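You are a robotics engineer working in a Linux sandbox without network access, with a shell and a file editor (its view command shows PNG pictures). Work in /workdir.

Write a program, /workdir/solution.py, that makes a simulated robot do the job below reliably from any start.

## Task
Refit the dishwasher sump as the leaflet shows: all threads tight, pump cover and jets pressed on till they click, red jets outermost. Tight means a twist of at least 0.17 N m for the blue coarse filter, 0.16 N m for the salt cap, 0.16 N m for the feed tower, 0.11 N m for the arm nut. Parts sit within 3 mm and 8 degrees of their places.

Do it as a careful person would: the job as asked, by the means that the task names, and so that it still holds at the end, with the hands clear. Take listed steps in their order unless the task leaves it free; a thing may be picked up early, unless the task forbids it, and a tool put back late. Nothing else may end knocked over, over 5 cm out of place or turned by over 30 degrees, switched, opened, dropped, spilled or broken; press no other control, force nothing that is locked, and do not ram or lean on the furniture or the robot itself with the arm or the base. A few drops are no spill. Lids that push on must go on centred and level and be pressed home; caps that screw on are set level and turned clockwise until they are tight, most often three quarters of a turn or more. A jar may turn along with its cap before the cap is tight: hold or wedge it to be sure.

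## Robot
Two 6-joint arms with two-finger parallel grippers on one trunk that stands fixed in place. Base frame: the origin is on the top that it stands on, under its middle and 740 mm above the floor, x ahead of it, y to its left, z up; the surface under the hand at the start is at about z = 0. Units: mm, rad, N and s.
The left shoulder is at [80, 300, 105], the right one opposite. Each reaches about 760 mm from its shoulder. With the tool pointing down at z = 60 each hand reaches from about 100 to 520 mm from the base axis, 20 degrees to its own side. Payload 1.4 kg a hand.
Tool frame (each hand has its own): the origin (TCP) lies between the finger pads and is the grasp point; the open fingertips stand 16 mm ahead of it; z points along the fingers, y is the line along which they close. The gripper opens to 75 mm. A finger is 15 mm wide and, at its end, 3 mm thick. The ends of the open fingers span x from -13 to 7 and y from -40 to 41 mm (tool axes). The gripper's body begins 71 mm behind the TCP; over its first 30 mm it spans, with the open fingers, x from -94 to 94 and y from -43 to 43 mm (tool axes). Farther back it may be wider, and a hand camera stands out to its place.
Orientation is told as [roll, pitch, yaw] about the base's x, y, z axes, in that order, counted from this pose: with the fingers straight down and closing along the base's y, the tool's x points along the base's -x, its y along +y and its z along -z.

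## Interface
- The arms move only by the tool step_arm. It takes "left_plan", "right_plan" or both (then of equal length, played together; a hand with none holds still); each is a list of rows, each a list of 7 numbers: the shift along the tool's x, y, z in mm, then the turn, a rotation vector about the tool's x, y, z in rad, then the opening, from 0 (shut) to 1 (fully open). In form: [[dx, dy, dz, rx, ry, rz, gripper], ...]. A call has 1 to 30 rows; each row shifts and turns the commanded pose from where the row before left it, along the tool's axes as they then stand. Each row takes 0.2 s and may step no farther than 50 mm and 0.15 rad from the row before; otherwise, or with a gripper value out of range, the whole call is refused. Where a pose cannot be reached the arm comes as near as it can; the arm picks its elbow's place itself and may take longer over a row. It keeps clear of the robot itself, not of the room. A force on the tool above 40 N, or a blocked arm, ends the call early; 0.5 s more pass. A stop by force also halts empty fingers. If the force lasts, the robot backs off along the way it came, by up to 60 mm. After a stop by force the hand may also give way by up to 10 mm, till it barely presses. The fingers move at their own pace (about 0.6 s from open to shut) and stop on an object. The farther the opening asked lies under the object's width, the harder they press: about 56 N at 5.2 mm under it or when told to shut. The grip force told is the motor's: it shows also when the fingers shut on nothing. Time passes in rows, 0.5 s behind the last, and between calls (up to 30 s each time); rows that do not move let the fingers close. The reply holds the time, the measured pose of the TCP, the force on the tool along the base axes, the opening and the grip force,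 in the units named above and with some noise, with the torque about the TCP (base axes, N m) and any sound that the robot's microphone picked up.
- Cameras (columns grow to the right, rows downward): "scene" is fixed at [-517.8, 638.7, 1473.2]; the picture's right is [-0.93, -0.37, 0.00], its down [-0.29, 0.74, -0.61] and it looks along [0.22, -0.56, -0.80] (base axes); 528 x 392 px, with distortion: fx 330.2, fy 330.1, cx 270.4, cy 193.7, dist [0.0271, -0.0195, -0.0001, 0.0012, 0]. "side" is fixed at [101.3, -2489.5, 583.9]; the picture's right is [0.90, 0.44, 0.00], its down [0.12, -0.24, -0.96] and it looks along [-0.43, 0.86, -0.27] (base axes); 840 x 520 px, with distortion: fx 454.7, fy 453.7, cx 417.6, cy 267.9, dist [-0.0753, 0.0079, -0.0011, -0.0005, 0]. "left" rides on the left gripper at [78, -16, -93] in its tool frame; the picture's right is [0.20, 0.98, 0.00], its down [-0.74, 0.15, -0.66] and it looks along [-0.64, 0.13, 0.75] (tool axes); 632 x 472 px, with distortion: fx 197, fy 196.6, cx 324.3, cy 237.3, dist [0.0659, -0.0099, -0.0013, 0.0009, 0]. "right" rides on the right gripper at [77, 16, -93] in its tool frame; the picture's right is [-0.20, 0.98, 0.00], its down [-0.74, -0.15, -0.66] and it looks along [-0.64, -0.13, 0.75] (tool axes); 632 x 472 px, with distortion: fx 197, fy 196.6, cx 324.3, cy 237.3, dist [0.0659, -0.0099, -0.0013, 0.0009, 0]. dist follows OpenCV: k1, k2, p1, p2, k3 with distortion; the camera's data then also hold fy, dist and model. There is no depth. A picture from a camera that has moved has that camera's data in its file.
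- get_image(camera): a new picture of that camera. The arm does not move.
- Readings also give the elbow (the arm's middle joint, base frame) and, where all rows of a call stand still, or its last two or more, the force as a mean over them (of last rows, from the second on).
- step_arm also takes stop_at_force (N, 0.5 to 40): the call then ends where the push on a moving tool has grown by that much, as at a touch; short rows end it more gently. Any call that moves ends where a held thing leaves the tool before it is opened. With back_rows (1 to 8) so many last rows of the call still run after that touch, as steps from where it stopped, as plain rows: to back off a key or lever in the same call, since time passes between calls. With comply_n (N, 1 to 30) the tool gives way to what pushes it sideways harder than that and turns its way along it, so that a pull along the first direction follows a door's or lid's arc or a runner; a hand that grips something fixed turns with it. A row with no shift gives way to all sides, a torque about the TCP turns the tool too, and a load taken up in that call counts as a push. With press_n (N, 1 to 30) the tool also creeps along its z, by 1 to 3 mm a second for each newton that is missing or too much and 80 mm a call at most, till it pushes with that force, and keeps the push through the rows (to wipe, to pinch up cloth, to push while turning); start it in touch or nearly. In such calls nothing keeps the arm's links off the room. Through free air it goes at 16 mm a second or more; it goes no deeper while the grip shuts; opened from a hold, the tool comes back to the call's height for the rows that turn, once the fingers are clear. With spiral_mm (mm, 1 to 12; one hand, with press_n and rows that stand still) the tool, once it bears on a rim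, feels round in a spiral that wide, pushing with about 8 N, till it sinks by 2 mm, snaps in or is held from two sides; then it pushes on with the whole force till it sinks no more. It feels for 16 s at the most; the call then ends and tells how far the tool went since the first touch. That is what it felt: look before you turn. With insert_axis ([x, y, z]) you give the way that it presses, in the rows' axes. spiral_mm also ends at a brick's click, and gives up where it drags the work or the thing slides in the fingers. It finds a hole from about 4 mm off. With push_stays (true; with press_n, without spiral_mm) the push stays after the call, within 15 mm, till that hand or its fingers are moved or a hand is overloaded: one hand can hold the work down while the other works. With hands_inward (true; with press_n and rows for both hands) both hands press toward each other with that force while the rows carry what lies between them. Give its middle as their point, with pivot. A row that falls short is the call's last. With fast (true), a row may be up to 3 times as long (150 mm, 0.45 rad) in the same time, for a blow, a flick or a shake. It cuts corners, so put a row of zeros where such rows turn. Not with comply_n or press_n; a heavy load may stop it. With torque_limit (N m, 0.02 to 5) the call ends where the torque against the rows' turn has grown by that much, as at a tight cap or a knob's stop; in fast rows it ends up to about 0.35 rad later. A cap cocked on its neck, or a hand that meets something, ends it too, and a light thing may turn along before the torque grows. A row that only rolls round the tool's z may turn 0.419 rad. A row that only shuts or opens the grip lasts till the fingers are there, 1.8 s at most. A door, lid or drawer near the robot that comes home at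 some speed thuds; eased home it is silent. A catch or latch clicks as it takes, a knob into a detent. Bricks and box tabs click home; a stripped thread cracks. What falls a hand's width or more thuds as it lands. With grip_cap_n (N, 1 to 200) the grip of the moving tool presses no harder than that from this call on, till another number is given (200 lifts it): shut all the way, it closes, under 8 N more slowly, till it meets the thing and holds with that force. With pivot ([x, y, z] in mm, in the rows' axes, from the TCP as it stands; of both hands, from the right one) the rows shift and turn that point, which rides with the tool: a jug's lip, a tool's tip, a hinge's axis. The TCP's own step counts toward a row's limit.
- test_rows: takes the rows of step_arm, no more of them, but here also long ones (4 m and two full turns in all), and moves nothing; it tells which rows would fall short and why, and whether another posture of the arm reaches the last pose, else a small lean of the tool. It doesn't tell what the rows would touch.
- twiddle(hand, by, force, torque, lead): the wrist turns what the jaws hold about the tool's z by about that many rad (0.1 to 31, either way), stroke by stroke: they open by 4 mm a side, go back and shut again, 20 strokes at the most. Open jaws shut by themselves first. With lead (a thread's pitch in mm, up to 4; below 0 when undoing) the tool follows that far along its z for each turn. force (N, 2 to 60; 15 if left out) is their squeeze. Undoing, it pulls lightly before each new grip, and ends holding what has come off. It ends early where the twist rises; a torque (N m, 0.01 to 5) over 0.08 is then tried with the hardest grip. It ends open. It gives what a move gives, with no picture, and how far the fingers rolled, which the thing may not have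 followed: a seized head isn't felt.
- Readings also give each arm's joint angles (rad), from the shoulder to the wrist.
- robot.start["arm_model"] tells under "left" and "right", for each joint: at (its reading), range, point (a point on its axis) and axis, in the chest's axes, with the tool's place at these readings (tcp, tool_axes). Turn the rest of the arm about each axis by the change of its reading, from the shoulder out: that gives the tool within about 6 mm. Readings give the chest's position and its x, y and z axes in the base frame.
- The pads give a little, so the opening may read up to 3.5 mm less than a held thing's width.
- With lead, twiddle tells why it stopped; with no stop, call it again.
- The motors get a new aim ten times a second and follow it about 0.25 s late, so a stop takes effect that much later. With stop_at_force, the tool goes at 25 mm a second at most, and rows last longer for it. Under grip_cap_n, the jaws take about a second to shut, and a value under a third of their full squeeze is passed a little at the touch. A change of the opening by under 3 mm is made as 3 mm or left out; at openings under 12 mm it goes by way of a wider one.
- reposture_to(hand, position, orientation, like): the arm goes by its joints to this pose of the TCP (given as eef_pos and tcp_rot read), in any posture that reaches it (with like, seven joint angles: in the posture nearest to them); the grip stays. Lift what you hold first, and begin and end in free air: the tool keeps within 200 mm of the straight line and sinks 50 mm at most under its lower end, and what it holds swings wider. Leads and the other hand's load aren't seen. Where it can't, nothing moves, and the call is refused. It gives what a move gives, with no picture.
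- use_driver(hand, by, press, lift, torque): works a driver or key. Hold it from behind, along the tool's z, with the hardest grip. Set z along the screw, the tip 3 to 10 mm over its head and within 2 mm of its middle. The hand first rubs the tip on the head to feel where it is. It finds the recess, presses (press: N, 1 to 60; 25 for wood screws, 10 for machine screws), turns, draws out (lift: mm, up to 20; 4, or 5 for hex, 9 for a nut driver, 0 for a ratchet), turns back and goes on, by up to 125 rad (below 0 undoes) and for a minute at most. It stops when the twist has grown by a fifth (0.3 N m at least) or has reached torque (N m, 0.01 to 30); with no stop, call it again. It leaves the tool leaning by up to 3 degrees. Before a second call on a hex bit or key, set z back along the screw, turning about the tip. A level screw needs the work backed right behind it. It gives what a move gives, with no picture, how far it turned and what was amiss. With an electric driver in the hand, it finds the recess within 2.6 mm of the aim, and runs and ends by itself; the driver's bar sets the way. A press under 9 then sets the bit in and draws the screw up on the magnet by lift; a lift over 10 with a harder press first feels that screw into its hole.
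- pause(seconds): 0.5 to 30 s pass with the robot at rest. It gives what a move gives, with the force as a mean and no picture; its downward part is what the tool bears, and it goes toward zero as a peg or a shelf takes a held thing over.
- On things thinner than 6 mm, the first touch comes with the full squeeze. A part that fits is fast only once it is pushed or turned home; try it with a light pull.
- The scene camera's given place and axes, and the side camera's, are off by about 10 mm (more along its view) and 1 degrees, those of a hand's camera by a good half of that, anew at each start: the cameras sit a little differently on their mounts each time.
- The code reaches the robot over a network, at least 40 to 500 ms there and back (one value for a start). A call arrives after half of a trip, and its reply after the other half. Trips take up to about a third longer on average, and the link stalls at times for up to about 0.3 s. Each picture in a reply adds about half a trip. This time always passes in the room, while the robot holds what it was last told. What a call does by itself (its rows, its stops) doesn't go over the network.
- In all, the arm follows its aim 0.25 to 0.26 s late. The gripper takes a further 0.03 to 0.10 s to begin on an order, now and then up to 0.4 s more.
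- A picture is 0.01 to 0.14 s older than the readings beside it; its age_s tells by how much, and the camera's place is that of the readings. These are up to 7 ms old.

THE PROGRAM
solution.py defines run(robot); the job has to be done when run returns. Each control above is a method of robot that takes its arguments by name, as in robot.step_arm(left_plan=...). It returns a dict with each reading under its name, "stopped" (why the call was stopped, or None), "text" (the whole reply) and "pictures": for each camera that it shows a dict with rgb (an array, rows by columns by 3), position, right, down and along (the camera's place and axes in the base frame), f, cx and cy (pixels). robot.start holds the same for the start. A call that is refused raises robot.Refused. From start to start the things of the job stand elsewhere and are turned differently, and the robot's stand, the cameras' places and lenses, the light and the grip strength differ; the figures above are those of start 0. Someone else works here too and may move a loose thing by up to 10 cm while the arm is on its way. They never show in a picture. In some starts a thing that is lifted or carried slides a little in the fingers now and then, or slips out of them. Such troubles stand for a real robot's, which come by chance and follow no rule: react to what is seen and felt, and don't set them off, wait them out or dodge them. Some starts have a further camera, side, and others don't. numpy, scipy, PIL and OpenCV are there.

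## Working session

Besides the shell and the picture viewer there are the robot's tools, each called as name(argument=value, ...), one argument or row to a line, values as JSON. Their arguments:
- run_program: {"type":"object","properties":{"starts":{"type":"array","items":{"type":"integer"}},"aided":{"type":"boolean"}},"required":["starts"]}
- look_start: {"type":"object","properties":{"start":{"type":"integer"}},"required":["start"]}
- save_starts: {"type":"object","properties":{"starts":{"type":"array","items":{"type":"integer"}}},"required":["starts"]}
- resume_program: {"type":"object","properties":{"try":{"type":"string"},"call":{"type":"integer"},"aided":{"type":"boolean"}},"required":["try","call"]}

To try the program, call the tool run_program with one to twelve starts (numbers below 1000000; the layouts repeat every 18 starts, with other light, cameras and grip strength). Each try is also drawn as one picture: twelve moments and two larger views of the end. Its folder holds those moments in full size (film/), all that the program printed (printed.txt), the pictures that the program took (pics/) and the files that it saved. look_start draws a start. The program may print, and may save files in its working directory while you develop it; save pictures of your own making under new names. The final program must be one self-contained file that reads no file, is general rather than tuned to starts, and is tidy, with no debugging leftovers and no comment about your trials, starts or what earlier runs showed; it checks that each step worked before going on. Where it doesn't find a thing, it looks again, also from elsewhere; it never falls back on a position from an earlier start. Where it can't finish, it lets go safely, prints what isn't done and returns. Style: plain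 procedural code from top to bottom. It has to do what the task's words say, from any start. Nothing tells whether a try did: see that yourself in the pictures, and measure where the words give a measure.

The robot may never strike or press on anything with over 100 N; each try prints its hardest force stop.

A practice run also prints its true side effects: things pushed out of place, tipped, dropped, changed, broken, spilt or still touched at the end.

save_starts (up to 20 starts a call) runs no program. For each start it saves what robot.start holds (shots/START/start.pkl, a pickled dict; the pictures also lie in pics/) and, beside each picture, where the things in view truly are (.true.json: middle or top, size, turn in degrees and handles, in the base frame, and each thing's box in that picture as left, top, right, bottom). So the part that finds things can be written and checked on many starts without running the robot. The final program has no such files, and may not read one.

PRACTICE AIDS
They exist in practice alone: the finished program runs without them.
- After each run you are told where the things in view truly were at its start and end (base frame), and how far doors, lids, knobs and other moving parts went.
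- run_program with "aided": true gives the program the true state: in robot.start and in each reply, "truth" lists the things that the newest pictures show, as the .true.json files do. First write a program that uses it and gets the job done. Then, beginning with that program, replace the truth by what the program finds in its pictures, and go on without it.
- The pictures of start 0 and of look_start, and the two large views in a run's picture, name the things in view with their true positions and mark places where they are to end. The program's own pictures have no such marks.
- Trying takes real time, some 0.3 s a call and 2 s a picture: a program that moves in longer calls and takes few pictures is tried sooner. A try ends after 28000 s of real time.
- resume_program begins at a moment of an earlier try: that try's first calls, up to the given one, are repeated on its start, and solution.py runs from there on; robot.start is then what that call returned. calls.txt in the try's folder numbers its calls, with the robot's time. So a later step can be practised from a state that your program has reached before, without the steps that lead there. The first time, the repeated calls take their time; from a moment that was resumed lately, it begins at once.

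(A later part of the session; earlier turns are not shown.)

```bash
cd /workdir; cat src/g_finding.py; tail -30 runs/015_start25/log.txt; tail -5 runs/015_start25/calls.txt; ls runs/015_start25
```

```text
from f_motion import *

# ---------------------------------------------------------------- finding loose parts

# Name, shape, colour, brightness against the bench, and the tilts in degrees at which the part rests.
PARTS = [("flat sieve", "sieve", "grey", (-.8, .1), (0, 180)),
         ("salt strainer", "strainer", "grey", (-.35, .9), (0, 90, 180)),
         ("impeller", "impeller", "grey", (-.3, .9), (0, 113)),
         ("fine filter", "fine filter", "grey", (-.7, .15), (0, 90)),
         ("pump cover", "pump cover", "grey", (-.1, .9), (0, 90, 180)),
         ("salt cap", "salt cap", "grey", (-1.5, -.3), (0, 90, 180)),
         ("coarse filter", "coarse filter", "blue", (-2, 2), (0, 82, 180)),
         ("feed tower", "tower", "grey", (-.6, .4), (0, 91)),
         ("bearing ring", "ring", "yellow", (-2, 2), (0,)),
         ("spray arm", "spray arm", "grey", (-.5, .5), (0, 180)),
         ("arm nut", "nut", "grey", (-1.5, -.25), (0, 90, 180))]
PARTS += [(colour + " jet", "jet", colour, (-2, 2), (0, 90, 134, 180)) for colour in ("green", "red") for _ in range(2)]
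SURE = 0.5


def skin_points(shape, count):
    """Points spread evenly over the surface of a shape's first solid, with their normals."""
    profile = shape[0].profile
    steps = np.diff(profile, axis=0)
    ends = np.r_[0, np.cumsum(norm(steps) * (profile[1:, 0] + profile[:-1, 0]))]
    at = (np.arange(count) + 0.5) / count * ends[-1]
    r, z = [np.interp(at, ends, c)[:, None] for c in profile.T]
    out, step = turns(2, 2.39996 * np.arange(count))[:, :, 0], unit(steps)[np.searchsorted(ends, at) - 1]
    return r * out + z * UP, step[:, 1:] * out - step[:, :1] * UP


def new_part(name, kind, colour, shade, tilts):
    shape = SHAPES[kind]
    outline = outline_points(shape, 24)
    wings = [np.linspace(a, b, 8) * 0.95 for s in shape if s.kind == "hull" for a, b in s.edges if norm(b - a) > 50]
    skin = np.vstack([skin_points(shape, 12 if wings else 48)[0], *wings])
    middle = UP * outline[:, 2].max() / 2
    return Record(name=name, kind=kind, shape=shape, colour=colour, shade=shade, tilts=np.radians(tilts), outline=outline,
                  skin=skin, middle=middle, size=norm(outline - middle).max(), T=None, score=0., places=[],
                  seated=False, fast=False, failed=[], nipple=0., turned=0., firm=0, checked=False, idle=[0.06])


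def colour_features(view):
    """Yellowness, greenness and brightness of each pixel."""
    red, green, blue = np.moveaxis(np.log(cv2.GaussianBlur(view.rgb.astype(np.float32), (0, 0), 0.7) + 12), -1, 0)
    return np.stack([(red + green) / 2 - blue, green - red, (red + green + blue) / 3], -1)


def sample(picture, uv):
    return picture[uv[..., 1].round().astype(int).clip(0, picture.shape[0] - 1),
                   uv[..., 0].round().astype(int).clip(0, picture.shape[1] - 1)].astype(float)


def shown(view, P, others=()):
    seen = in_picture(view, project(view, P))
    seen[seen] = unhidden(P[seen], view.T[:3, 3], [*view.blockers, *others])
    return seen


def learn_grey(job, arm, views):
    """Takes the sump's steel plate as what grey looks like to this hand's camera."""
    plate = apply(job.sump, [(x, y, PLATE_TOP) for x in range(-80, 81, 10) for y in range(-120, 121, 10)])
    seen = [sample(colour_features(v), project(v, plate[shown(v, plate)])) for v in views if v.arm is arm]
    if sum(map(len, seen)) > 50:
        arm.grey = np.median(np.vstack(seen), 0)[:2]


def colour_map(view, colour):
    """How much each pixel, from 0 to 1, has a colour."""
    if view.colours is None:
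        features = colour_features(view)
        yellow, green = np.moveaxis(features[..., :2] - view.arm.grey, -1, 0)
        evidence = {"grey": np.minimum.reduce([(0.2 - yellow) / 0.16, (yellow + 0.4) / 0.2, (0.3 - abs(green + 0.03)) / 0.2]),
                    "blue": (-0.42 - yellow) / 0.25, "red": (-0.52 - green) / 0.3,
                    "green": np.minimum(green - 0.22, yellow + 0.25) / 0.2,
                    "yellow": np.minimum((yellow - 0.66) / 0.2, (green + 0.42) / 0.2)}
        hidden = np.pad(np.zeros(np.subtract(yellow.shape, 2), np.uint8), 1, constant_values=1)
        for solid in view.blockers[0][0]:
            corners = project(view, apply(view.tool, solid.points))
            cv2.fillConvexPoly(hidden, cv2.convexHull(corners[corners[:, 0] > -999].astype(np.int32)), 1)
        view.colours = {k: np.where(hidden, 0.3, (e + 0.5).clip(0, 1)).astype(np.float16) for k, e in evidence.items()}
        view.colours["brightness"] = features[..., 2].astype(np.float16)
    return view.colours[colour]


def ground(job, P):
    """Height of what lies under points: the bench, the board, its peg or the sump's plate."""
    x, y, _ = np.moveaxis(apply(inverse(job.board), P), -1, 0)
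    return np.select([(abs(apply(inverse(job.sump), P)[..., :2]) < (91, 139)).all(-1), np.hypot(x - PEG.at[0], y - PEG.at[1]) < 15,
                      (abs(x + 42) < 148) & (abs(y) < 420)], [PLATE_TOP, 21., BOARD_TOP], 0.)


def rested(job, part, T):
    """The poses raised or lowered until the part touches the ground."""
    P = apply(T, part.outline)
    return shifted(T, (ground(job, P) - P[..., 2]).max(-1)[..., None] * UP)


def resting_turns(part):
    """Ways that a part may be turned: resting on level ground, or leaning on the board's edge."""
    if part.kind == "spray arm":
        return np.vstack([turns(2, np.arange(30) * np.pi / 30) @ turns(0, tilt) for tilt in part.tilts])
    count = 24 if part.kind == "tower" else 12
    return np.vstack([turns(2, np.arange(n) * 2 * np.pi / n) @ turns(1, tilt)
                      for tilt, n in [(t, count if np.sin(t) > 0.1 else 1) for t in part.tilts] + [(0.38, 4)]])


def silhouette(view, part, T):
    """Points on a part, and points that show just outside its outline, in its frame."""
    eye = apply(inverse(T), view.T[:3, 3])
    sight = unit(part.middle - eye)
    across = unit(np.cross(sight, (0.48, 0.6, 0.64)))
    ring = turns(2, np.arange(16) * np.pi / 8)[:, :2, 0] @ (across, np.cross(sight, across))
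    offsets = part.outline - eye
    corners = part.outline[((offsets / (offsets @ sight)[:, None].clip(20)) @ ring.T).argmax(0)]
    outside = corners + max(3.5, 2.5 * norm(eye) / view.f[0]) * ring
    return part.skin, np.vstack([outside + (np.roll(outside, 1, 0) - outside) * t for t in (0, .33, .67)])


def colour_contrast(view, part, T, poses):
    """For poses near T, how much more of the part's colour lies inside its outline than round it."""
    inside, outside = [sample(colour_map(view, part.colour), project(view, apply(poses, P))) for P in silhouette(view, part, T)]
    return inside.mean(-1) - outside.mean(-1)


def climb(job, view, part, T, steps, rng):
    """Slides and turns a resting pose to where the colour contrast is highest."""
    for step in steps:
        moves = rng.standard_normal((100, 3)) * step
        moves[0] = 0
        R, middle = turns(2, moves[:, 2] / max(part.size, 40) / 1.5), apply(T, part.middle)
        poses = frame(R @ T[:3, :3], middle + moves * (1, 1, 0) + R @ (T[:3, 3] - middle))
        contrast = colour_contrast(view, part, T, poses)
        T = along_sight(job, view, part, poses[contrast.argmax()])
    return contrast.max(), T


def well_known(job, without):
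    return [(p.shape, p.T) for p in job.parts if p is not without and p.T is not None and p.score > SURE]


def mounted(job, without):
    """The sump and what sits on it."""
    return [(SUMP, job.sump)] + [(p.shape, p.T) for p in job.parts if p.seated and p is not without]


def colour_spots(job, views, part, near, within):
    """Places on the bench where the views agree on a patch of the part's colour, the plainest first."""
    middle, half = (job.board[:2, 3] - (60, -60), (270, 580)) if near is None else (near[:2], within)
    X, Y = np.meshgrid(*[np.arange(a - 24, b + 24, 4.) for a, b in zip(middle - half, middle + half)], indexing="ij")
    P = np.stack([X.ravel(), Y.ravel(), 0 * X.ravel()], 1)
    P[:, 2], size = ground(job, P) + min(part.middle[2], 21), min(part.size, 30)
    weights = np.array([shown(v, P, well_known(job, part)) / norm(P - v.T[:3, 3]) ** 3 for v in views])
    top = (weights * [sample(colour_map(v, part.colour), project(v, P)) for v in views]).sum(0) / (weights.sum(0) + 1e-12)
    patch = cv2.GaussianBlur(top.reshape(X.shape), (0, 0), size / 8) - cv2.GaussianBlur(top.reshape(X.shape), (0, 0), size / 3)
    peaks = ((patch >= cv2.dilate(patch, np.ones((7, 7)))) & (patch > 0.04)).ravel()
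    x, y, _ = apply(inverse(job.board), P).T
    peaks &= (np.abs(P[:, :2] - middle) < half).all(1) & ((x < 150) | (abs(y) > 230))
    return P[peaks][np.argsort(-patch.ravel()[peaks])]


def along_sight(job, view, part, T):
    """The pose moved along the line of sight until the part rests on the ground."""
    sight = apply(T, part.middle) - view.T[:3, 3]
    return shifted(T, sight * (rested(job, part, T) - T)[2, 3] / min(sight[2], -0.4 * norm(sight)))


def belief(T, point, spread, axes=np.eye(3)):
    """Information matrix for a pose whose deviations are given at a point of it, along and about some axes."""
    lever = np.kron(np.eye(2), axes.T)
    lever[:3, 3:] = axes.T @ np.cross(np.eye(3), T[:3, :3] @ point).T
    return lever.T @ np.diag(np.asarray(spread, float) ** -2) @ lever


def shading_match(view, part, T):
    """Correlation of the picture's brightness with the light that the sky would cast on the part."""
    P, normals = skin_points(part.shape, 500)
    P, normals = apply(T, P + 0.1 * normals), normals @ T[:3, :3].T
    seen = shown(view, P, [(part.shape, T)])
    P, normals = P[seen], normals[seen]
    sky = np.vstack([UP, unit(turns(2, np.arange(6) * np.pi / 3) @ (1, 0, 0.8))])
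    light = np.log(1 + sum(unhidden(P, T[:3, 3] + 1000 * d, [(part.shape, T)]) * (normals @ d).clip(0) for d in sky))
    brightness = sample(colour_map(view, "brightness"), project(view, P))
    if len(P) < 20:
        return 0.
    return np.cov(light, brightness)[0, 1] / np.hypot(light.std() * brightness.std(), 0.02)


def rating(view, part, T, others=()):
    """How well a fitted part matches a view in edges, colour and shading; about 0.6 where it is right."""
    P, tangent = visible_edges(view, part.shape, T, others)
    if len(P) < 12:
        return 0.
    offset, weight = nearest_edges(edge_profiles(view, *edge_geometry(view, T, P, tangent)[:2], 1.5), 1.5)
    edges = np.mean(np.sqrt(weight) * np.exp(-0.5 * (offset / 0.75) ** 2))
    richness = len(P) * norm(view.T[:3, 3] - T[:3, 3]) / (2 * min(part.size, 60) * view.f[0])
    inside, outside = [np.median(sample(colour_map(view, "brightness"), project(view, apply(T, points))))
                       for points in silhouette(view, part, T)]
    odd = max(part.shade[0] - inside + outside, inside - outside - part.shade[1], 0)
    shading = 0.6 if part.colour == "blue" else shading_match(view, part, T)
    return (edges * min(richness, 2.5) ** 0.2 * min(0.45 + 0.65 * colour_contrast(view, part, T, T), 1)
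            * max(1 - odd, 0.5) * (0.75 + 0.33 * shading))


def height_doubt(view, point):
    """By how much, in mm, the height at which a view shows a point may be off."""
    h = error_jacobian(view.arm, point, view.q)[2]
    return float(np.sqrt(h @ view.arm.cov @ h))


def learn_height(job, view, part, T):
    """Corrects an arm's errors by how far a resting part seems to float, and returns the part's pose after that."""
    arm, J = view.arm, error_jacobian(view.arm, T[:3, 3], view.q)
    gain = arm.cov @ J[2] / (J[2] @ arm.cov @ J[2] + 2.5 ** 2)
    change = gain * (rested(job, part, T) - T)[2, 3]
    arm.errors, arm.cov = arm.errors + change, arm.cov - np.outer(gain, J[2] @ arm.cov)
    return nudged(T, J @ change)


def fit_resting(job, views, part, T, others, seed):
    """Fits a part that lies on the ground; on level ground it takes a tilt at which the part can rest."""
    reaches = (10, 5, 3) if part.size > 50 else (6, 3)
    doubt = height_doubt(views[0], T[:3, 3])
    T = fit(views, part.shape, T, belief(T, part.middle, [6 + doubt] * 3 + [.2] * 3), others, 4 * (seed % 2), reaches, seed=seed).T
    tilt = angle_between(T[:3, 2], UP)
    rest = part.tilts[np.abs(part.tilts - tilt).argmin()]
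    level = np.ptp(ground(job, apply(T, part.outline) + 9 * np.array([EX, -EX, EY, -EY])[:, None])) == 0
    snug = abs(rest - tilt) < (0.35 if level else 0.12) or np.hypot(*(T[:2, 3] - apply(job.board, PEG.at)[:2])) < 10
    if snug:
        T = swung(T, apply(T, part.middle), unit(np.cross(UP, T[:3, 2])) * (rest - tilt))
    spread = [4 + doubt, 4 + doubt, doubt + (1 if level else 5)] + [.015 if snug else .1] * 2 + [.1]
    found = fit(views, part.shape, along_sight(job, views[0], part, T), belief(T, part.middle, spread), others, reaches=(3,), start=T)
    singly = [fit([v], part.shape, found.T, [1] * 3 + [.004] * 3, others, reaches=(3,)).T if views[1:] else found.T for v in views]
    found.score = np.mean([rating(v, part, T, others) for v, T in zip(views, singly)]) * (1 if snug else 0.8 if level else 0.95)
    return found


def seek(job, views, part, near=None, within=0, fits=3):
    """Poses at which the views show a part, the likeliest first. Views of one place are fitted together."""
    others = mounted(job, part) + [([BOARD], job.board)]
    Rs, rng, found = resting_turns(part), np.random.default_rng(0), []
    step = min(4 + part.size / 3, 22)
    spots = [spot for spot in colour_spots(job, views, part, near, within) if not taken(job, part, spot[None], 4)]
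    for spot in spots[:16]:
        around = spot + min(part.size, 70) * np.array([EX, -EX, EY, -EY, UP / 2, 0 * UP])
        worth = [shown(v, around, others[:1]).mean() ** 3 / norm(v.T[:3, 3] - spot) for v in views]
        showing = [views[i] for i in np.argsort(worth)[::-1][:1 if near is None else 2] if worth[i] > 0.4 * max(worth)]
        if not showing:
            continue
        guesses = [climb(job, showing[0], part, T, [step], rng) for T in rested(job, part, frame(Rs, spot - Rs @ part.middle))]
        guesses = guesses[:1] + sorted(guesses[1:], key=lambda g: -g[0])[:2 * fits]
        guesses = [climb(job, showing[0], part, T, [step, step / 2, step / 4], rng) for _, T in guesses]
        guesses = guesses[:1] + sorted(guesses[1:], key=lambda g: -g[0])[:fits]
        found += [(fit_resting(job, showing, part, T, others, 1), showing) for contrast, T in guesses if contrast > 0.3]
    if near is not None and part.T is not None and norm(apply(part.T, part.middle) - near) < 10:
        found += [(fit_resting(job, views, part, part.T, others, seed), views) for seed in (0, 1)]
    found.sort(key=lambda f: -f[0].score)
    again = [fit_resting(job, showing, part, f.T, others, seed) for f, showing in found[:3] for seed in (2, 3)]
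    found = sorted([f for f, _ in found] + again, key=lambda f: -f.score)
    return [f for f in found if not taken(job, part, apply(f.T, part.skin), 0)]


def taken(job, part, points, margin):
    """Whether the towel, an arm's foot, or another part that was seen well, is where the points are."""
    known = well_known(job, part) + [([TOWEL], job.board), (POSTS, np.eye(4))]
    return np.mean(clearance(points[:, None], 0, known, floor=False) < margin) > 0.3


def find_parts(job, views, parts):
    """Finds the parts, those that are easiest to tell first, and notes where else each might be."""
    for part in parts:
        part.T, part.score = None, 0.
    found = {}
    for part in sorted(parts, key=lambda p: (-p.size * (p.kind != "fine filter") - 12 * (p.kind == "jet"))):
        earlier = [f for f in found.get(part.name, []) if not taken(job, part, apply(f.T, part.skin), 3)]
        found[part.name] = earlier or seek(job, views, part, fits=6 if part.size > 50 else 3)
        part.places = [apply(f.T, part.middle) for f in found[part.name]]
        if part.places:
            part.T, part.score = found[part.name][0].T, found[part.name][0].score
    raise Setback("the thread does not come up tight")
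d_robot.Setback: the thread does not come up tight

During handling of the above exception, another exception occurred:

Traceback (most recent call last):
  File "/workdir/dev/harness.py", line 45, in run
    try: j_job.run(L)
         ~~~~~~~~~^^^
  File "/workdir/src/j_job.py", line 49, in run
    work(job)
    ~~~~^^^^^
  File "/workdir/src/j_job.py", line 27, in refit
    fit_all(job)
    ~~~~~~~^^^^^
  File "/workdir/src/j_job.py", line 38, in fit_all
    install(job, part)
    ~~~~~~~^^^^^^^^^^^
  File "/workdir/src/j_job.py", line 15, in install
    note(job, "SETBACK", part.name, setback)
    ~~~~^^^^^^^^^^^^^^^^^^^^^^^^^^^^^^^^^^^^
  File "/workdir/src/a_geometry.py", line 140, in note
    if hasattr(job.robot, "note"): job.robot.note(*a)  # DEV
                                   ~~~~~~~~~~~~~~^^^^
  File "/workdir/dev/harness.py", line 22, in note
    if s.sb>12: raise RuntimeError('too many setbacks')
                ^^^^^^^^^^^^^^^^^^^^^^^^^^^^^^^^^^^^^^^
RuntimeError: too many setbacks

PART end call 774 t 1276.40 wall 3279.71 cpu 158.69 MB 278
770 1271.3 s step_arm
771 1273.2 s step_arm
772 1273.2 s get_image
773 1274.8 s step_arm
774 1276.4 s step_arm
calls.txt
film
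film.png
job159.pkl
job185.pkl
job233.pkl
job24.pkl
job330.pkl
job379.pkl
job511.pkl
job52.pkl
job543.pkl
job568.pkl
job74.pkl
log.txt
pics
printed.txt
snaps
solution.py
```

```bash
cd /workdir; cat src/h_planning.py
```

```text
from g_finding import *

# ---------------------------------------------------------------- choosing grasps and ways

# Points of the pads, in the tool frame, that a part's axis may pass through.
DEEP, TIP, CORNER = (-1.4, 0, 5), (1, 0, 11), (3.2, 0, 12.3)
TIP_CORNERS = np.array([(7.5, 0, 15.5), (-5, 0, 15.5)])
# Where a part is taken: half width, height of the lowest fingertip, place along the part, pad, greatest lean, cost.
GRIPS = {
    "sieve": [(29.8, 4.5, 0, TIP, 50, 0)],
    "strainer": [(18.2, 15.2, 0, TIP, 60, 0), (18.2, 6, 0, TIP, 180, .2)],
    "impeller": [(7, 15, 0, TIP, 115, 0)],
    "fine filter": [(23.1, 22, 0, DEEP, 180, 0), (23.1, 29, 0, TIP, 70, .2)],
    "pump cover": [(25.7, 10, 0, DEEP, 180, 0), (25.7, 19, 0, TIP, 60, .3)],
    "salt cap": [(26.5, 9, 0, DEEP, 180, 0), (26.5, 17, 0, TIP, 60, .3)],
    "coarse filter": [(25.2, 41, 0, TIP, 180, 0)],
    "tower": [(17.1, 50, 0, DEEP, 135, 0), (8.1, 70, 0, TIP, 135, 2)],
    "ring": [(16.2, 1.3, 0, CORNER, 50, 0)],
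    "spray arm": [(23.1, 3, 0, TIP, 50, 0)] + [(16.3, 3, x, TIP, 50, .8) for x in (-45, 45)]
                 + [(13.7, 3, x, TIP, 50, 2) for x in (-96, 96)],
    "nut": [(15.3, 5, 0, TIP, 180, 0)],
    "jet": [(7.9, 3, 0, TIP, 180, 0), (7.9, 4.5, 0, CORNER, 180, .3)],
}
SPINS = frame(turns(2, np.arange(24) * np.pi / 12))
BARRED = 1e3
# A part's place on the sump, the height of its foot there, that of the rim that it has to find,
# and the height at which it comes to bear before it is pressed or screwed down.
SEATS = {
    "sieve": (FILTER_SEAT, PLATE_TOP, 49.6, PLATE_TOP), "strainer": (SALT_SEAT, PLATE_TOP, 47.8, PLATE_TOP),
    "impeller": (PUMP_SEAT, PLATE_TOP, 52.5, PLATE_TOP), "fine filter": (FILTER_SEAT, PLATE_TOP, 50.5, PLATE_TOP),
    "pump cover": (PUMP_SEAT, PLATE_TOP, 61.8, 40), "salt cap": (SALT_SEAT, 35, 59.7, 44),
    "coarse filter": (FILTER_SEAT, 37, 76.8, 43), "tower": (TOWER_SEAT, 35, 47.5, 44),
    "ring": (TOWER_SEAT, 97.2, 138.8, 97.2), "spray arm": (TOWER_SEAT, 106, 138.8, 106), "nut": (TOWER_SEAT, 125, 138.8, 137),
}
# The twist, in N m, at which a thread is tight, and its pitch.
THREADS = {"salt cap": (0.16, 3), "coarse filter": (0.17, 6), "tower": (0.16, 3), "nut": (0.11, 2)}
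SUPPORTS = {"ring": "tower", "spray arm": "tower", "nut": "spray arm", "jet": "spray arm"}


def part_of(job, kind):
    return next(part for part in job.parts if part.kind == kind)


def seat_of(job, part):
    """Where a part belongs, going by what it sits on."""
    if part.kind == "jet":
        T = apply(part_of(job, "spray arm").T, (part.nipple, 0, 15.7))
        return Record(T=frame(p=T), rim=T[2] + 8.8, bearing=T[2] + 4)
    at, foot, rim, bearing = SEATS[part.kind]
    centre = apply(job.sump, (*at, 0))
    if part.kind in SUPPORTS:
        under = part_of(job, SUPPORTS[part.kind]).T
        centre = apply(under, (rim - under[2, 3]) * UP)
    return Record(T=frame(p=(*centre[:2], foot)), rim=rim, bearing=bearing)


def grasps_of(part, arm):
    """The ways to hold a part: the tool's frames in the part's, the widths and the costs."""
    grasps = []
    for half, tip, along, pad, most, cost in GRIPS[part.kind]:
        for lean in np.radians([a for a in np.arange(-175, 181, 5) if abs(a) <= most and (abs(a) < 60 or a % 10 == 0)]):
            height = tip + max(3.5, ((TIP_CORNERS - pad) @ (np.sin(lean), 0, np.cos(lean))).max())
            grasps.append((tool_frame((along, 0, height), 0, lean), pad, 2 * half, cost))
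    if part.kind in ("jet", "fine filter", "coarse filter"):
        grasps += [(frame(turns(0, side * np.pi / 2), part.middle), (x, 0, 11), 2 * part.middle[2], 2)
                   for side in (1, -1) for x in (-2, 1, 4)]
    G, pads, widths, costs = map(np.array, zip(*grasps))
    G = shifted(G, -(G[:, :3, :3] @ pads[..., None])[..., 0])
    balls, radii = hand_balls(arm, 40)
    clear = clearance(apply(G, balls[radii > 5]), radii[radii > 5], [(part.shape, np.eye(4))], floor=False) > 5
    return G[clear], widths[clear], costs[clear]


def backed_off(T, distance):
    """Tool poses drawn back, half upward and half along the fingers."""
    return shifted(T, distance * unit(UP - T[..., :3, 2]))


def rest_pose(arm):
    return polar_pose(arm, *SURVEY[-1])


def surroundings(job, arm, without=None):
    """Everything that a hand has to keep clear of; the other hand is at rest."""
    other = rest_pose(next(a for a in job.arms.values() if a is not arm))
    return fixtures(job) + bodies(job, without) + [([box((-110, -60, -230), (110, 60, 20))], other)]


def strain(arm, T):
    """The cost of tool poses for the arm's limits."""
    room = ease(arm, T)
    return np.where(room > 0.03, 2 * np.clip(1 - room / 0.35, 0, 1) ** 2 + 60 * (0.08 - room).clip(0), BARRED)


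def pose_costs(job, arm, part, T, width, raised):
    """The cost of tool poses at a part, and of the raised ones from which they are reached."""
    costs = np.where((T[..., 2, 2] < 0.2) & (abs(T[..., 2, 1]) < 0.6), 0., BARRED)
    balls, radii = hand_balls(arm, width)
    free = costs < BARRED
    costs[free] = np.where((T[free][:, 2, :3] @ balls.T + T[free][:, 2, 3:] - radii).min(1) > 0.5, 0, BARRED)
    for poses in (T, raised):
        free = costs < BARRED
        costs[free] = np.maximum(costs[free], strain(arm, poses[free]))
    free = costs < BARRED
    if free.any():
        room = clearance(apply(T[free], balls), radii, surroundings(job, arm, part))
        wrist = np.abs(joints_to(arm, T[free])[:, 4:])
        costs[free] += np.where(room > 0.5, 1.5 * np.clip(1 - room / 3.5, 0, 1) ** 2, BARRED) + 0.1 * (wrist ** 2).sum(1)
    return costs


def level_spun(part, T):
    """A part's poses with all the turns about its axis that look alike."""
    if part.kind == "spray arm":
        return T[..., None, :, :] @ SPINS[::12]
    axis = T[..., :3, 2]
    side = unit(np.cross(UP, axis) + 1e-3 * EY)
    side = unit(side - axis * (side * axis).sum(-1, keepdims=True))
    return frame(np.stack([np.cross(side, axis), side, axis], -1), T[..., :3, 3])[..., None, :, :] @ SPINS


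def resting_costs(job, arm, part, places, G, widths):
    """Tool poses and costs for taking or leaving a part at places with grasps G, at the best turn for each."""
    poses, costs = np.zeros((len(places), len(G), 4, 4)), np.zeros((len(places), len(G)))
    for width, first in [(width, first) for width in set(widths) for first in range(0, len(places), 12)]:
        T = level_spun(part, places[first:first + 12])[:, None] @ G[None, widths == width, None]
        each = pose_costs(job, arm, part, T, min(width, 75), backed_off(T, 40))
        poses[first:first + 12, widths == width] = np.take_along_axis(T, each.argmin(-1)[..., None, None, None], 2)[:, :, 0]
        costs[first:first + 12, widths == width] = each.min(-1)
    return poses, costs


def seat_costs(job, arm, part, G, width):
    """For each grasp: the part's pose on its seat at the best turn, the cost, and the range of turn round it."""
    seat = seat_of(job, part)
    poses = frame(job.sump[:3, :3], seat.T[:3, 3]) @ SPINS
    T = poses[None] @ G[:, None]
    costs = pose_costs(job, arm, part, T, min(width + 9, 75), shifted(T, max(seat.rim + 12 - seat.T[2, 3], 35) * UP))
    costs += 0.6 * (np.arccos(-G[:, None, 2, 2].clip(-1, 1)) / 0.9) ** 2
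    if part.kind == "spray arm":
        costs += 1.5 * np.abs(SPINS[:, 0, 0]) ** 0.5
    span = np.zeros(costs.shape)
    if part.kind in THREADS:
        for k in range(1, 5):
            span += (span == k - 1) & (np.maximum(np.roll(costs, k, 1), np.roll(costs, -k, 1)) < np.minimum(costs + 1.5, BARRED))
        costs += np.array([BARRED, 4, 1.2, 0.3, 0])[span.astype(int)]
    best = costs.argmin(1)
    return poses[best], costs.min(1), span[np.arange(len(G)), best] * np.pi / 12


def free_places(job, part):
    """Resting poses on level ground, clear of other things, where a part can be put down to be taken anew."""
    spots = apply(job.board, [(x, y, 0) for x in range(-230, 80, 20) for y in range(-470, 481, 20)])
    reach = 20 if part.kind == "spray arm" else min(part.size, 40) + 8
    ring = reach * np.vstack([0 * UP, SPINS[::3, :3, 0]])
    under = ground(job, spots[:, None] + ring)
    spots[:, 2] = under[:, 0]
    obstacles = fixtures(job) + bodies(job, part)
    spots = spots[(np.ptp(under, axis=1) == 0) & (under[:, 0] <= BOARD_TOP) & (spots[:, 0] > 165)]
    spots = spots[clearance(spots[:, None] + 2 * ring + 14 * UP, 0, obstacles, floor=False) > 2]
    chosen = [spots[norm(spots - apply(part.T, part.middle)).argmin()]]
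    while len(chosen) < 14:
        chosen.append(spots[norm(spots[:, None] - chosen).min(1).argmax()])
    tilts = [t for t in part.tilts if t < 3 and t <= angle_between(part.T[:3, 2], UP) + 0.3]
    Rs = np.vstack([SPINS[:12 if part.kind == "spray arm" else 1, :3, :3] if t == 0 else SPINS[::3, :3, :3] @ turns(1, t)
                    for t in tilts])
    places = rested(job, part, frame(Rs, np.array(chosen)[:, None] - Rs @ part.middle).reshape(-1, 4, 4))
    outlines = apply(places, np.vstack([part.outline[::5], part.skin]))
    level = np.ptp(ground(job, outlines[:, None] + 8 * SPINS[::6, None, :3, 0]), axis=(1, 2)) == 0
    return places[level & (clearance(outlines + 12 * UP, 0, obstacles, floor=False) > 8)]


def plan(job, part, gap):
    """The first move of the cheapest way to bring a part to its seat, putting it down in between where needed."""
    arms = list(job.arms.values())
    G, widths, own = grasps_of(part, arms[0])
    own = own + 2.5
    picks, costs = map(np.vstack, zip(*[resting_costs(job, arm, part, part.T[None], G, widths + 2 * gap) for arm in arms]))
    for k, T in part.failed:
        costs[k] += 2 * np.exp(-norm((picks[k] - T)[:, :3, :3].reshape(-1, 9)) ** 2 / 0.1)
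    direct = np.array([seat_costs(job, arm, part, G, widths[0])[1] for arm in arms])
    onward, targets = direct, np.full(direct.shape, -1)
    if (costs + own + direct).min() > 6.5:
        places = free_places(job, part)
        stops = np.stack([resting_costs(job, arm, part, places, G, widths + 14)[1] for arm in arms], 1)
        stops += (0.5 * (places[:, 2, 2] < 0.9) + norm(places[:, :3, 3] - part.T[:3, 3]) / 1000)[:, None, None]
        for _ in range(4 * bool(len(places))):
            through = stops + (stops + own + onward).min((1, 2))[:, None, None]
            targets, onward = np.where(through.min(0) < direct, through.argmin(0), -1), np.minimum(through.min(0), direct)
    total = costs + own + onward
    k, g = np.unravel_index(total.argmin(), total.shape)
    if total[k, g] < BARRED:
        return Record(arm=arms[k], hand=k, pick=picks[k, g], width=widths[g], opening=min(widths[g] + 2 * gap, 75),
                      place=places[targets[k, g]] if targets[k, g] >= 0 else None, cost=total[k, g], G=G[g])


def look_poses(job, arm, part, point):
    """Two tool poses from which the hand's camera sees a place well and from different sides, and their cost."""
    bearing = np.arctan2(*(point - arm.base)[1::-1])
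    roll, pitch, x, z = [a.ravel() for a in np.meshgrid(np.radians([-100, -70, -35, 0, 35, 70, 100]), np.radians(range(-25, 66, 15)),
                                                        (0, 30, 60), (55, 85, 125, 180))]
    T = tool_frame(point, bearing + roll, pitch)
    T = shifted(T, -T[:, :3, 0] * x[:, None] - T[:, :3, 2] * z[:, None])
    camera = T @ arm.mount
    sight = camera[:, :3, 3] - point
    off_axis = np.arccos(-(unit(sight) * camera[:, :3, 2]).sum(1)) + np.arctan2(min(part.size, 55) + 18, norm(sight))
    costs = (strain(arm, T) + abs(norm(sight) - 130 - part.size) / 70 + 3 * (unit(sight)[:, 2] - 0.85) ** 2 + 0.15 * roll ** 2
             + 10 * (off_axis - 0.78).clip(0))
    balls, radii = hand_balls(arm, 75)
    free = np.flatnonzero(costs < BARRED)
    free = free[clearance(apply(T[free], balls), radii, surroundings(job, arm) + [([stud(60, -20, 25)], frame(p=point))]) > 15]
    around, blockers = point + 12 * np.array([EX, -EX, EY, -EY, 0 * UP]), fixtures(job) + bodies(job, part)
    free = free[np.argsort(costs[free])[:60]]
    for i in free:
        costs[i] += 3 * np.mean(~unhidden(around, point + sight[i], blockers))
    if not len(free):
        return [], BARRED
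    first = free[costs[free].argmin()]
    apart = norm(unit(sight[free]) - unit(sight[first]))
    second = free[(costs[free] + 8 * (0.35 - apart).clip(0) + 0.3 * abs(roll[free] - roll[first])).argmin()]
    return [T[first], T[second]], costs[first] + costs[second]


def way_to(job, arm, T, caution=1):
    """Joint readings along a short way to a pose that keeps the hand, and what it holds, clear of everything."""
    goal, t = joints_to(arm, T), np.linspace(0, 1, 21)[:, None]
    bumps = np.array([(0, -lift, fold, lift * level - fold * level, 0, 0)
                      for lift in (0, .07, .15, .25, .4, .6) for fold in (0, .2, .45, -.25) for level in (0, 1)])
    paths = []
    for wait in (0, 0.2):
        share = np.clip((t - wait) / (1 - 2 * wait), 0, 1)
        paths += list(arm.q + share * (goal - arm.q) + bumps[:, None] * np.minimum(1, 5 * np.minimum(t, 1 - t)))
    paths = np.array(paths)
    paths = paths.clip(np.minimum(JOINT_LOW + 0.04, goal), np.maximum(JOINT_HIGH - 0.04, goal))
    poses = true_pose(arm, paths)
    balls, radii = hand_balls(arm, max(arm.opening, arm.width))
    if arm.load is not None:
        load = apply(arm.held, np.vstack([arm.load.outline[::4], arm.load.skin]))
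        balls, radii = np.vstack([balls, load]), np.r_[radii, np.zeros(len(load))]
    costs = norm(np.diff(poses[..., :3, 3], axis=1)).sum(1) / 100
    for room, enough in ((clearance(apply(poses, balls), radii, surroundings(job, arm, arm.load)), 20),
                         (self_clearance(arm, paths, poses), 14 * caution)):
        wanted = np.minimum(enough, np.minimum(room[:, :1] + 60 * caution * t.T, room[:, -1:] + 60 * caution * (1 - t.T)))
        costs += ((wanted - room).clip(0) ** 2).max(1) / 15
    return paths[costs.argmin(), 1:]
```

```bash
cd /workdir; grep -n "PART\|KEEP\|SETBACK" runs/015_start25/log.txt | head -60; sed -n 705,725p runs/015_start25/calls.txt; grep -n "stroke" runs/015_start25/log.txt | tail -22; cat dev/dbg.py
```

```text
1:KEEP 24
2:PART flat sieve call 24 t 24.10 wall 353.26 cpu 60.02 MB 266
29:SETBACK flat sieve it does not sit on its seat
34:KEEP 52
35:PART salt strainer call 52 t 86.10 wall 454.79 cpu 65.99 MB 266
62:KEEP 74
63:PART impeller call 74 t 117.60 wall 519.07 cpu 70.94 MB 266
137:KEEP 159
138:PART fine filter call 159 t 245.00 wall 752.62 cpu 91.83 MB 277
166:KEEP 185
167:PART pump cover call 185 t 274.10 wall 811.87 cpu 95.73 MB 277
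217:KEEP 233
218:PART salt cap call 233 t 331.10 wall 941.10 cpu 100.75 MB 277
287:KEEP 330
288:PART coarse filter call 330 t 510.10 wall 1500.12 cpu 105.30 MB 277
332:KEEP 379
333:PART feed tower call 379 t 591.00 wall 1722.76 cpu 109.52 MB 277
431:KEEP 511
432:PART bearing ring call 511 t 825.50 wall 2256.53 cpu 131.30 MB 278
465:SETBACK bearing ring it does not sit on its seat
471:KEEP 543
472:PART spray arm call 543 t 864.50 wall 2335.14 cpu 135.89 MB 278
503:KEEP 568
504:PART arm nut call 568 t 893.30 wall 2381.36 cpu 142.41 MB 278
561:SETBACK arm nut it does not sit on its seat
591:SETBACK arm nut the thread does not come up tight
596:SETBACK arm nut the thread does not come up tight
601:SETBACK arm nut the thread does not come up tight
606:SETBACK arm nut the thread does not come up tight
611:SETBACK arm nut the thread does not come up tight
616:SETBACK arm nut the thread does not come up tight
621:SETBACK arm nut the thread does not come up tight
626:SETBACK arm nut the thread does not come up tight
631:SETBACK arm nut the thread does not come up tight
636:SETBACK arm nut the thread does not come up tight
664:    note(job, "SETBACK", part.name, setback)
674:PART end call 774 t 1276.40 wall 3279.71 cpu 158.69 MB 278
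705 1189.1 s step_arm
706 1190.3 s step_arm
707 1194.1 s step_arm
708 1195.3 s step_arm
709 1201.2 s step_arm
710 1202.0 s step_arm
711 1202.9 s step_arm
712 1203.7 s step_arm
713 1204.7 s step_arm
714 1208.8 s step_arm
715 1210.0 s step_arm
716 1211.1 s step_arm
717 1212.3 s step_arm
718 1213.8 s step_arm
719 1213.9 s get_image
720 1215.4 s step_arm
721 1216.2 s step_arm
722 1217.4 s step_arm
723 1218.6 s step_arm
724 1219.8 s step_arm
725 1221.6 s step_arm
426:    stroke 1089.44 [48.0 50.1] tz 0.35 F [0.3 -1.3 5.1] [0.3 2.0 -0.2] False
427:    stroke 1093.45 [44.0 47.9] tz 0.73 F [2.3 -2.3 6.5] [0.3 2.0 0.2] False
556:    stroke 120.00 [-60.0 -59.2] tz 0.04 F [-0.7 -0.9 1.8] [0.6 -3.5 0.7] False
571:    stroke 240.00 [-60.0 -59.5] tz 0.04 F [-2.8 0.7 3.0] [0.1 0.3 -0.6] False
572:    stroke 360.00 [-60.0 -59.1] tz 0.08 F [-2.2 0.9 2.2] [0.2 -1.7 0.0] False
573:    stroke 480.00 [-60.0 -59.6] tz 0.03 F [-0.2 -0.4 5.0] [0.3 -0.4 -0.5] False
574:    stroke 600.00 [-60.0 -59.4] tz 0.12 F [-2.3 1.4 2.4] [0.1 -2.2 -0.9] False
575:    stroke 720.00 [-60.0 -58.9] tz 0.04 F [-0.9 -0.2 2.8] [-0.1 -1.1 -0.3] False
576:    stroke 840.00 [-60.0 -59.6] tz 0.06 F [-4.5 0.9 1.6] [0.5 -1.2 -1.1] False
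577:    stroke 960.00 [-60.0 -59.6] tz 0.05 F [-2.7 -0.6 1.7] [0.4 -2.1 -0.7] False
578:    stroke 1080.00 [-60.0 -59.3] tz 0.04 F [-1.2 -1.0 3.0] [0.1 -2.5 0.1] False
579:    stroke 1200.00 [-60.0 -59.6] tz 0.04 F [-2.4 -0.2 1.5] [0.4 -1.4 -1.8] False
580:    stroke 1320.00 [-60.0 -59.7] tz 0.09 F [-3.4 -0.9 1.3] [0.3 -2.3 -1.0] False
581:    stroke 1440.00 [-60.0 -59.5] tz 0.07 F [-2.6 0.2 1.6] [0.3 -2.1 -1.4] False
582:    stroke 1560.00 [-60.0 -59.5] tz 0.08 F [-3.1 -0.1 1.7] [0.2 -1.6 -1.6] False
583:    stroke 1680.00 [-60.0 -59.9] tz 0.05 F [-0.9 -0.9 4.0] [0.5 -2.5 -2.1] False
584:    stroke 1800.00 [-60.0 -59.5] tz 0.07 F [-3.5 0.2 2.8] [0.3 -2.1 -1.4] False
585:    stroke 1920.00 [-60.0 -59.6] tz 0.09 F [-3.2 0.3 3.6] [0.2 -2.6 -1.2] False
586:    stroke 2040.00 [-60.0 -59.5] tz 0.04 F [-3.6 -1.0 1.4] [0.5 -2.9 -1.7] False
588:    stroke 2150.10 [-50.1 -50.1] tz -0.13 F [1.2 -0.7 3.1] [0.3 -3.6 -0.6] True
589:    stroke 2154.11 [-54.1 -52.5] tz 0.17 F [0.3 -1.7 1.2] [0.4 -2.3 -1.3] False
590:    stroke 2160.00 [-60.0 -58.0] tz 0.23 F [-2.5 -1.0 2.2] [-0.0 -2.3 -1.8] False
import sys; sys.path.insert(0,'/workdir/src')
from f_motion import *
import pickle,time,os
np.set_printoptions(precision=1,suppress=True,linewidth=200)
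class Spy:
    """wraps robot: logs every call to log.txt"""
    def __init__(s,robot): s.r=robot; s.start=robot.start; s.Refused=robot.Refused; s.n=0; s.truth={}; s.note_truth(robot.start); s.f=open('log.txt','w'); s.pics=0; s.t=robot.start.get('t',0)
    def note_truth(s,r):
        for t in r.get('truth') or []:
            if 'tilt' in t and t['size'][0]<300: s.truth[t['name']+(str(round(t['centre'][0]/15))+','+str(round(t['centre'][1]/15)) if 'jet' in t['name'] else '')]=t
    def say(s,*a): print(*a,file=s.f,flush=True)
    def __getattr__(s,m):
        def f(**k):
            r=getattr(s.r,m)(**k); s.n+=1; s.note_truth(r); s.t=r.get('t',s.t)
            if m=='get_image': s.pics+=1
            else:
                ex=[l for l in r['text'].split('\n') if l and not l.startswith(('t:','left_','right_','chest','left joints','right joints','head'))]
                if ex: s.say('  !',s.n,'t',s.t,' | '.join(ex))
            return r
        return f
def overlay(view,items,P,size,n=300):
    eye=view.T[:3,3]; d=np.asarray(P,float)-eye; D=norm(d); d/=D
    u=unit(np.cross(d,UP)); w=np.cross(d,u); gg=(np.mgrid[0:n,0:n]-n/2)*size/n
    uv=project(view,P+gg[1][...,None]*u+gg[0][...,None]*w).astype(np.float32)
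    im=cv2.remap(view.rgb,uv[...,0],uv[...,1],cv2.INTER_CUBIC)
    for k,(s,T) in enumerate(items):
        for q in apply(T,visible_edges(view,s,T,[o for j,o in enumerate(items) if j!=k])[0])-eye:
            if q@d>10: cv2.circle(im,tuple(((np.array([q@u,q@w])/(q@d)*D*n/size+n/2)*16).astype(int).clip(-99999,99999).tolist()),13,(255,0,255),-1,cv2.LINE_AA,4)
    return im
def sheet(ims,cols,name='/workdir/tmp/a.png',labels=None):
    H=max(i.shape[0] for i in ims);W=max(i.shape[1] for i in ims); o=np.zeros(((len(ims)+cols-1)//cols*H,cols*W,3),np.uint8)
    for k,i in enumerate(ims):
        i=np.ascontiguousarray(i).copy()
        if labels: cv2.putText(i,str(labels[k]),(4,14),0,0.45,(0,0,0),3); cv2.putText(i,str(labels[k]),(4,14),0,0.45,(255,255,0),1)
        o[k//cols*H:k//cols*H+i.shape[0],k%cols*W:k%cols*W+i.shape[1]]=i
    cv2.imwrite(name,o[...,::-1])
```

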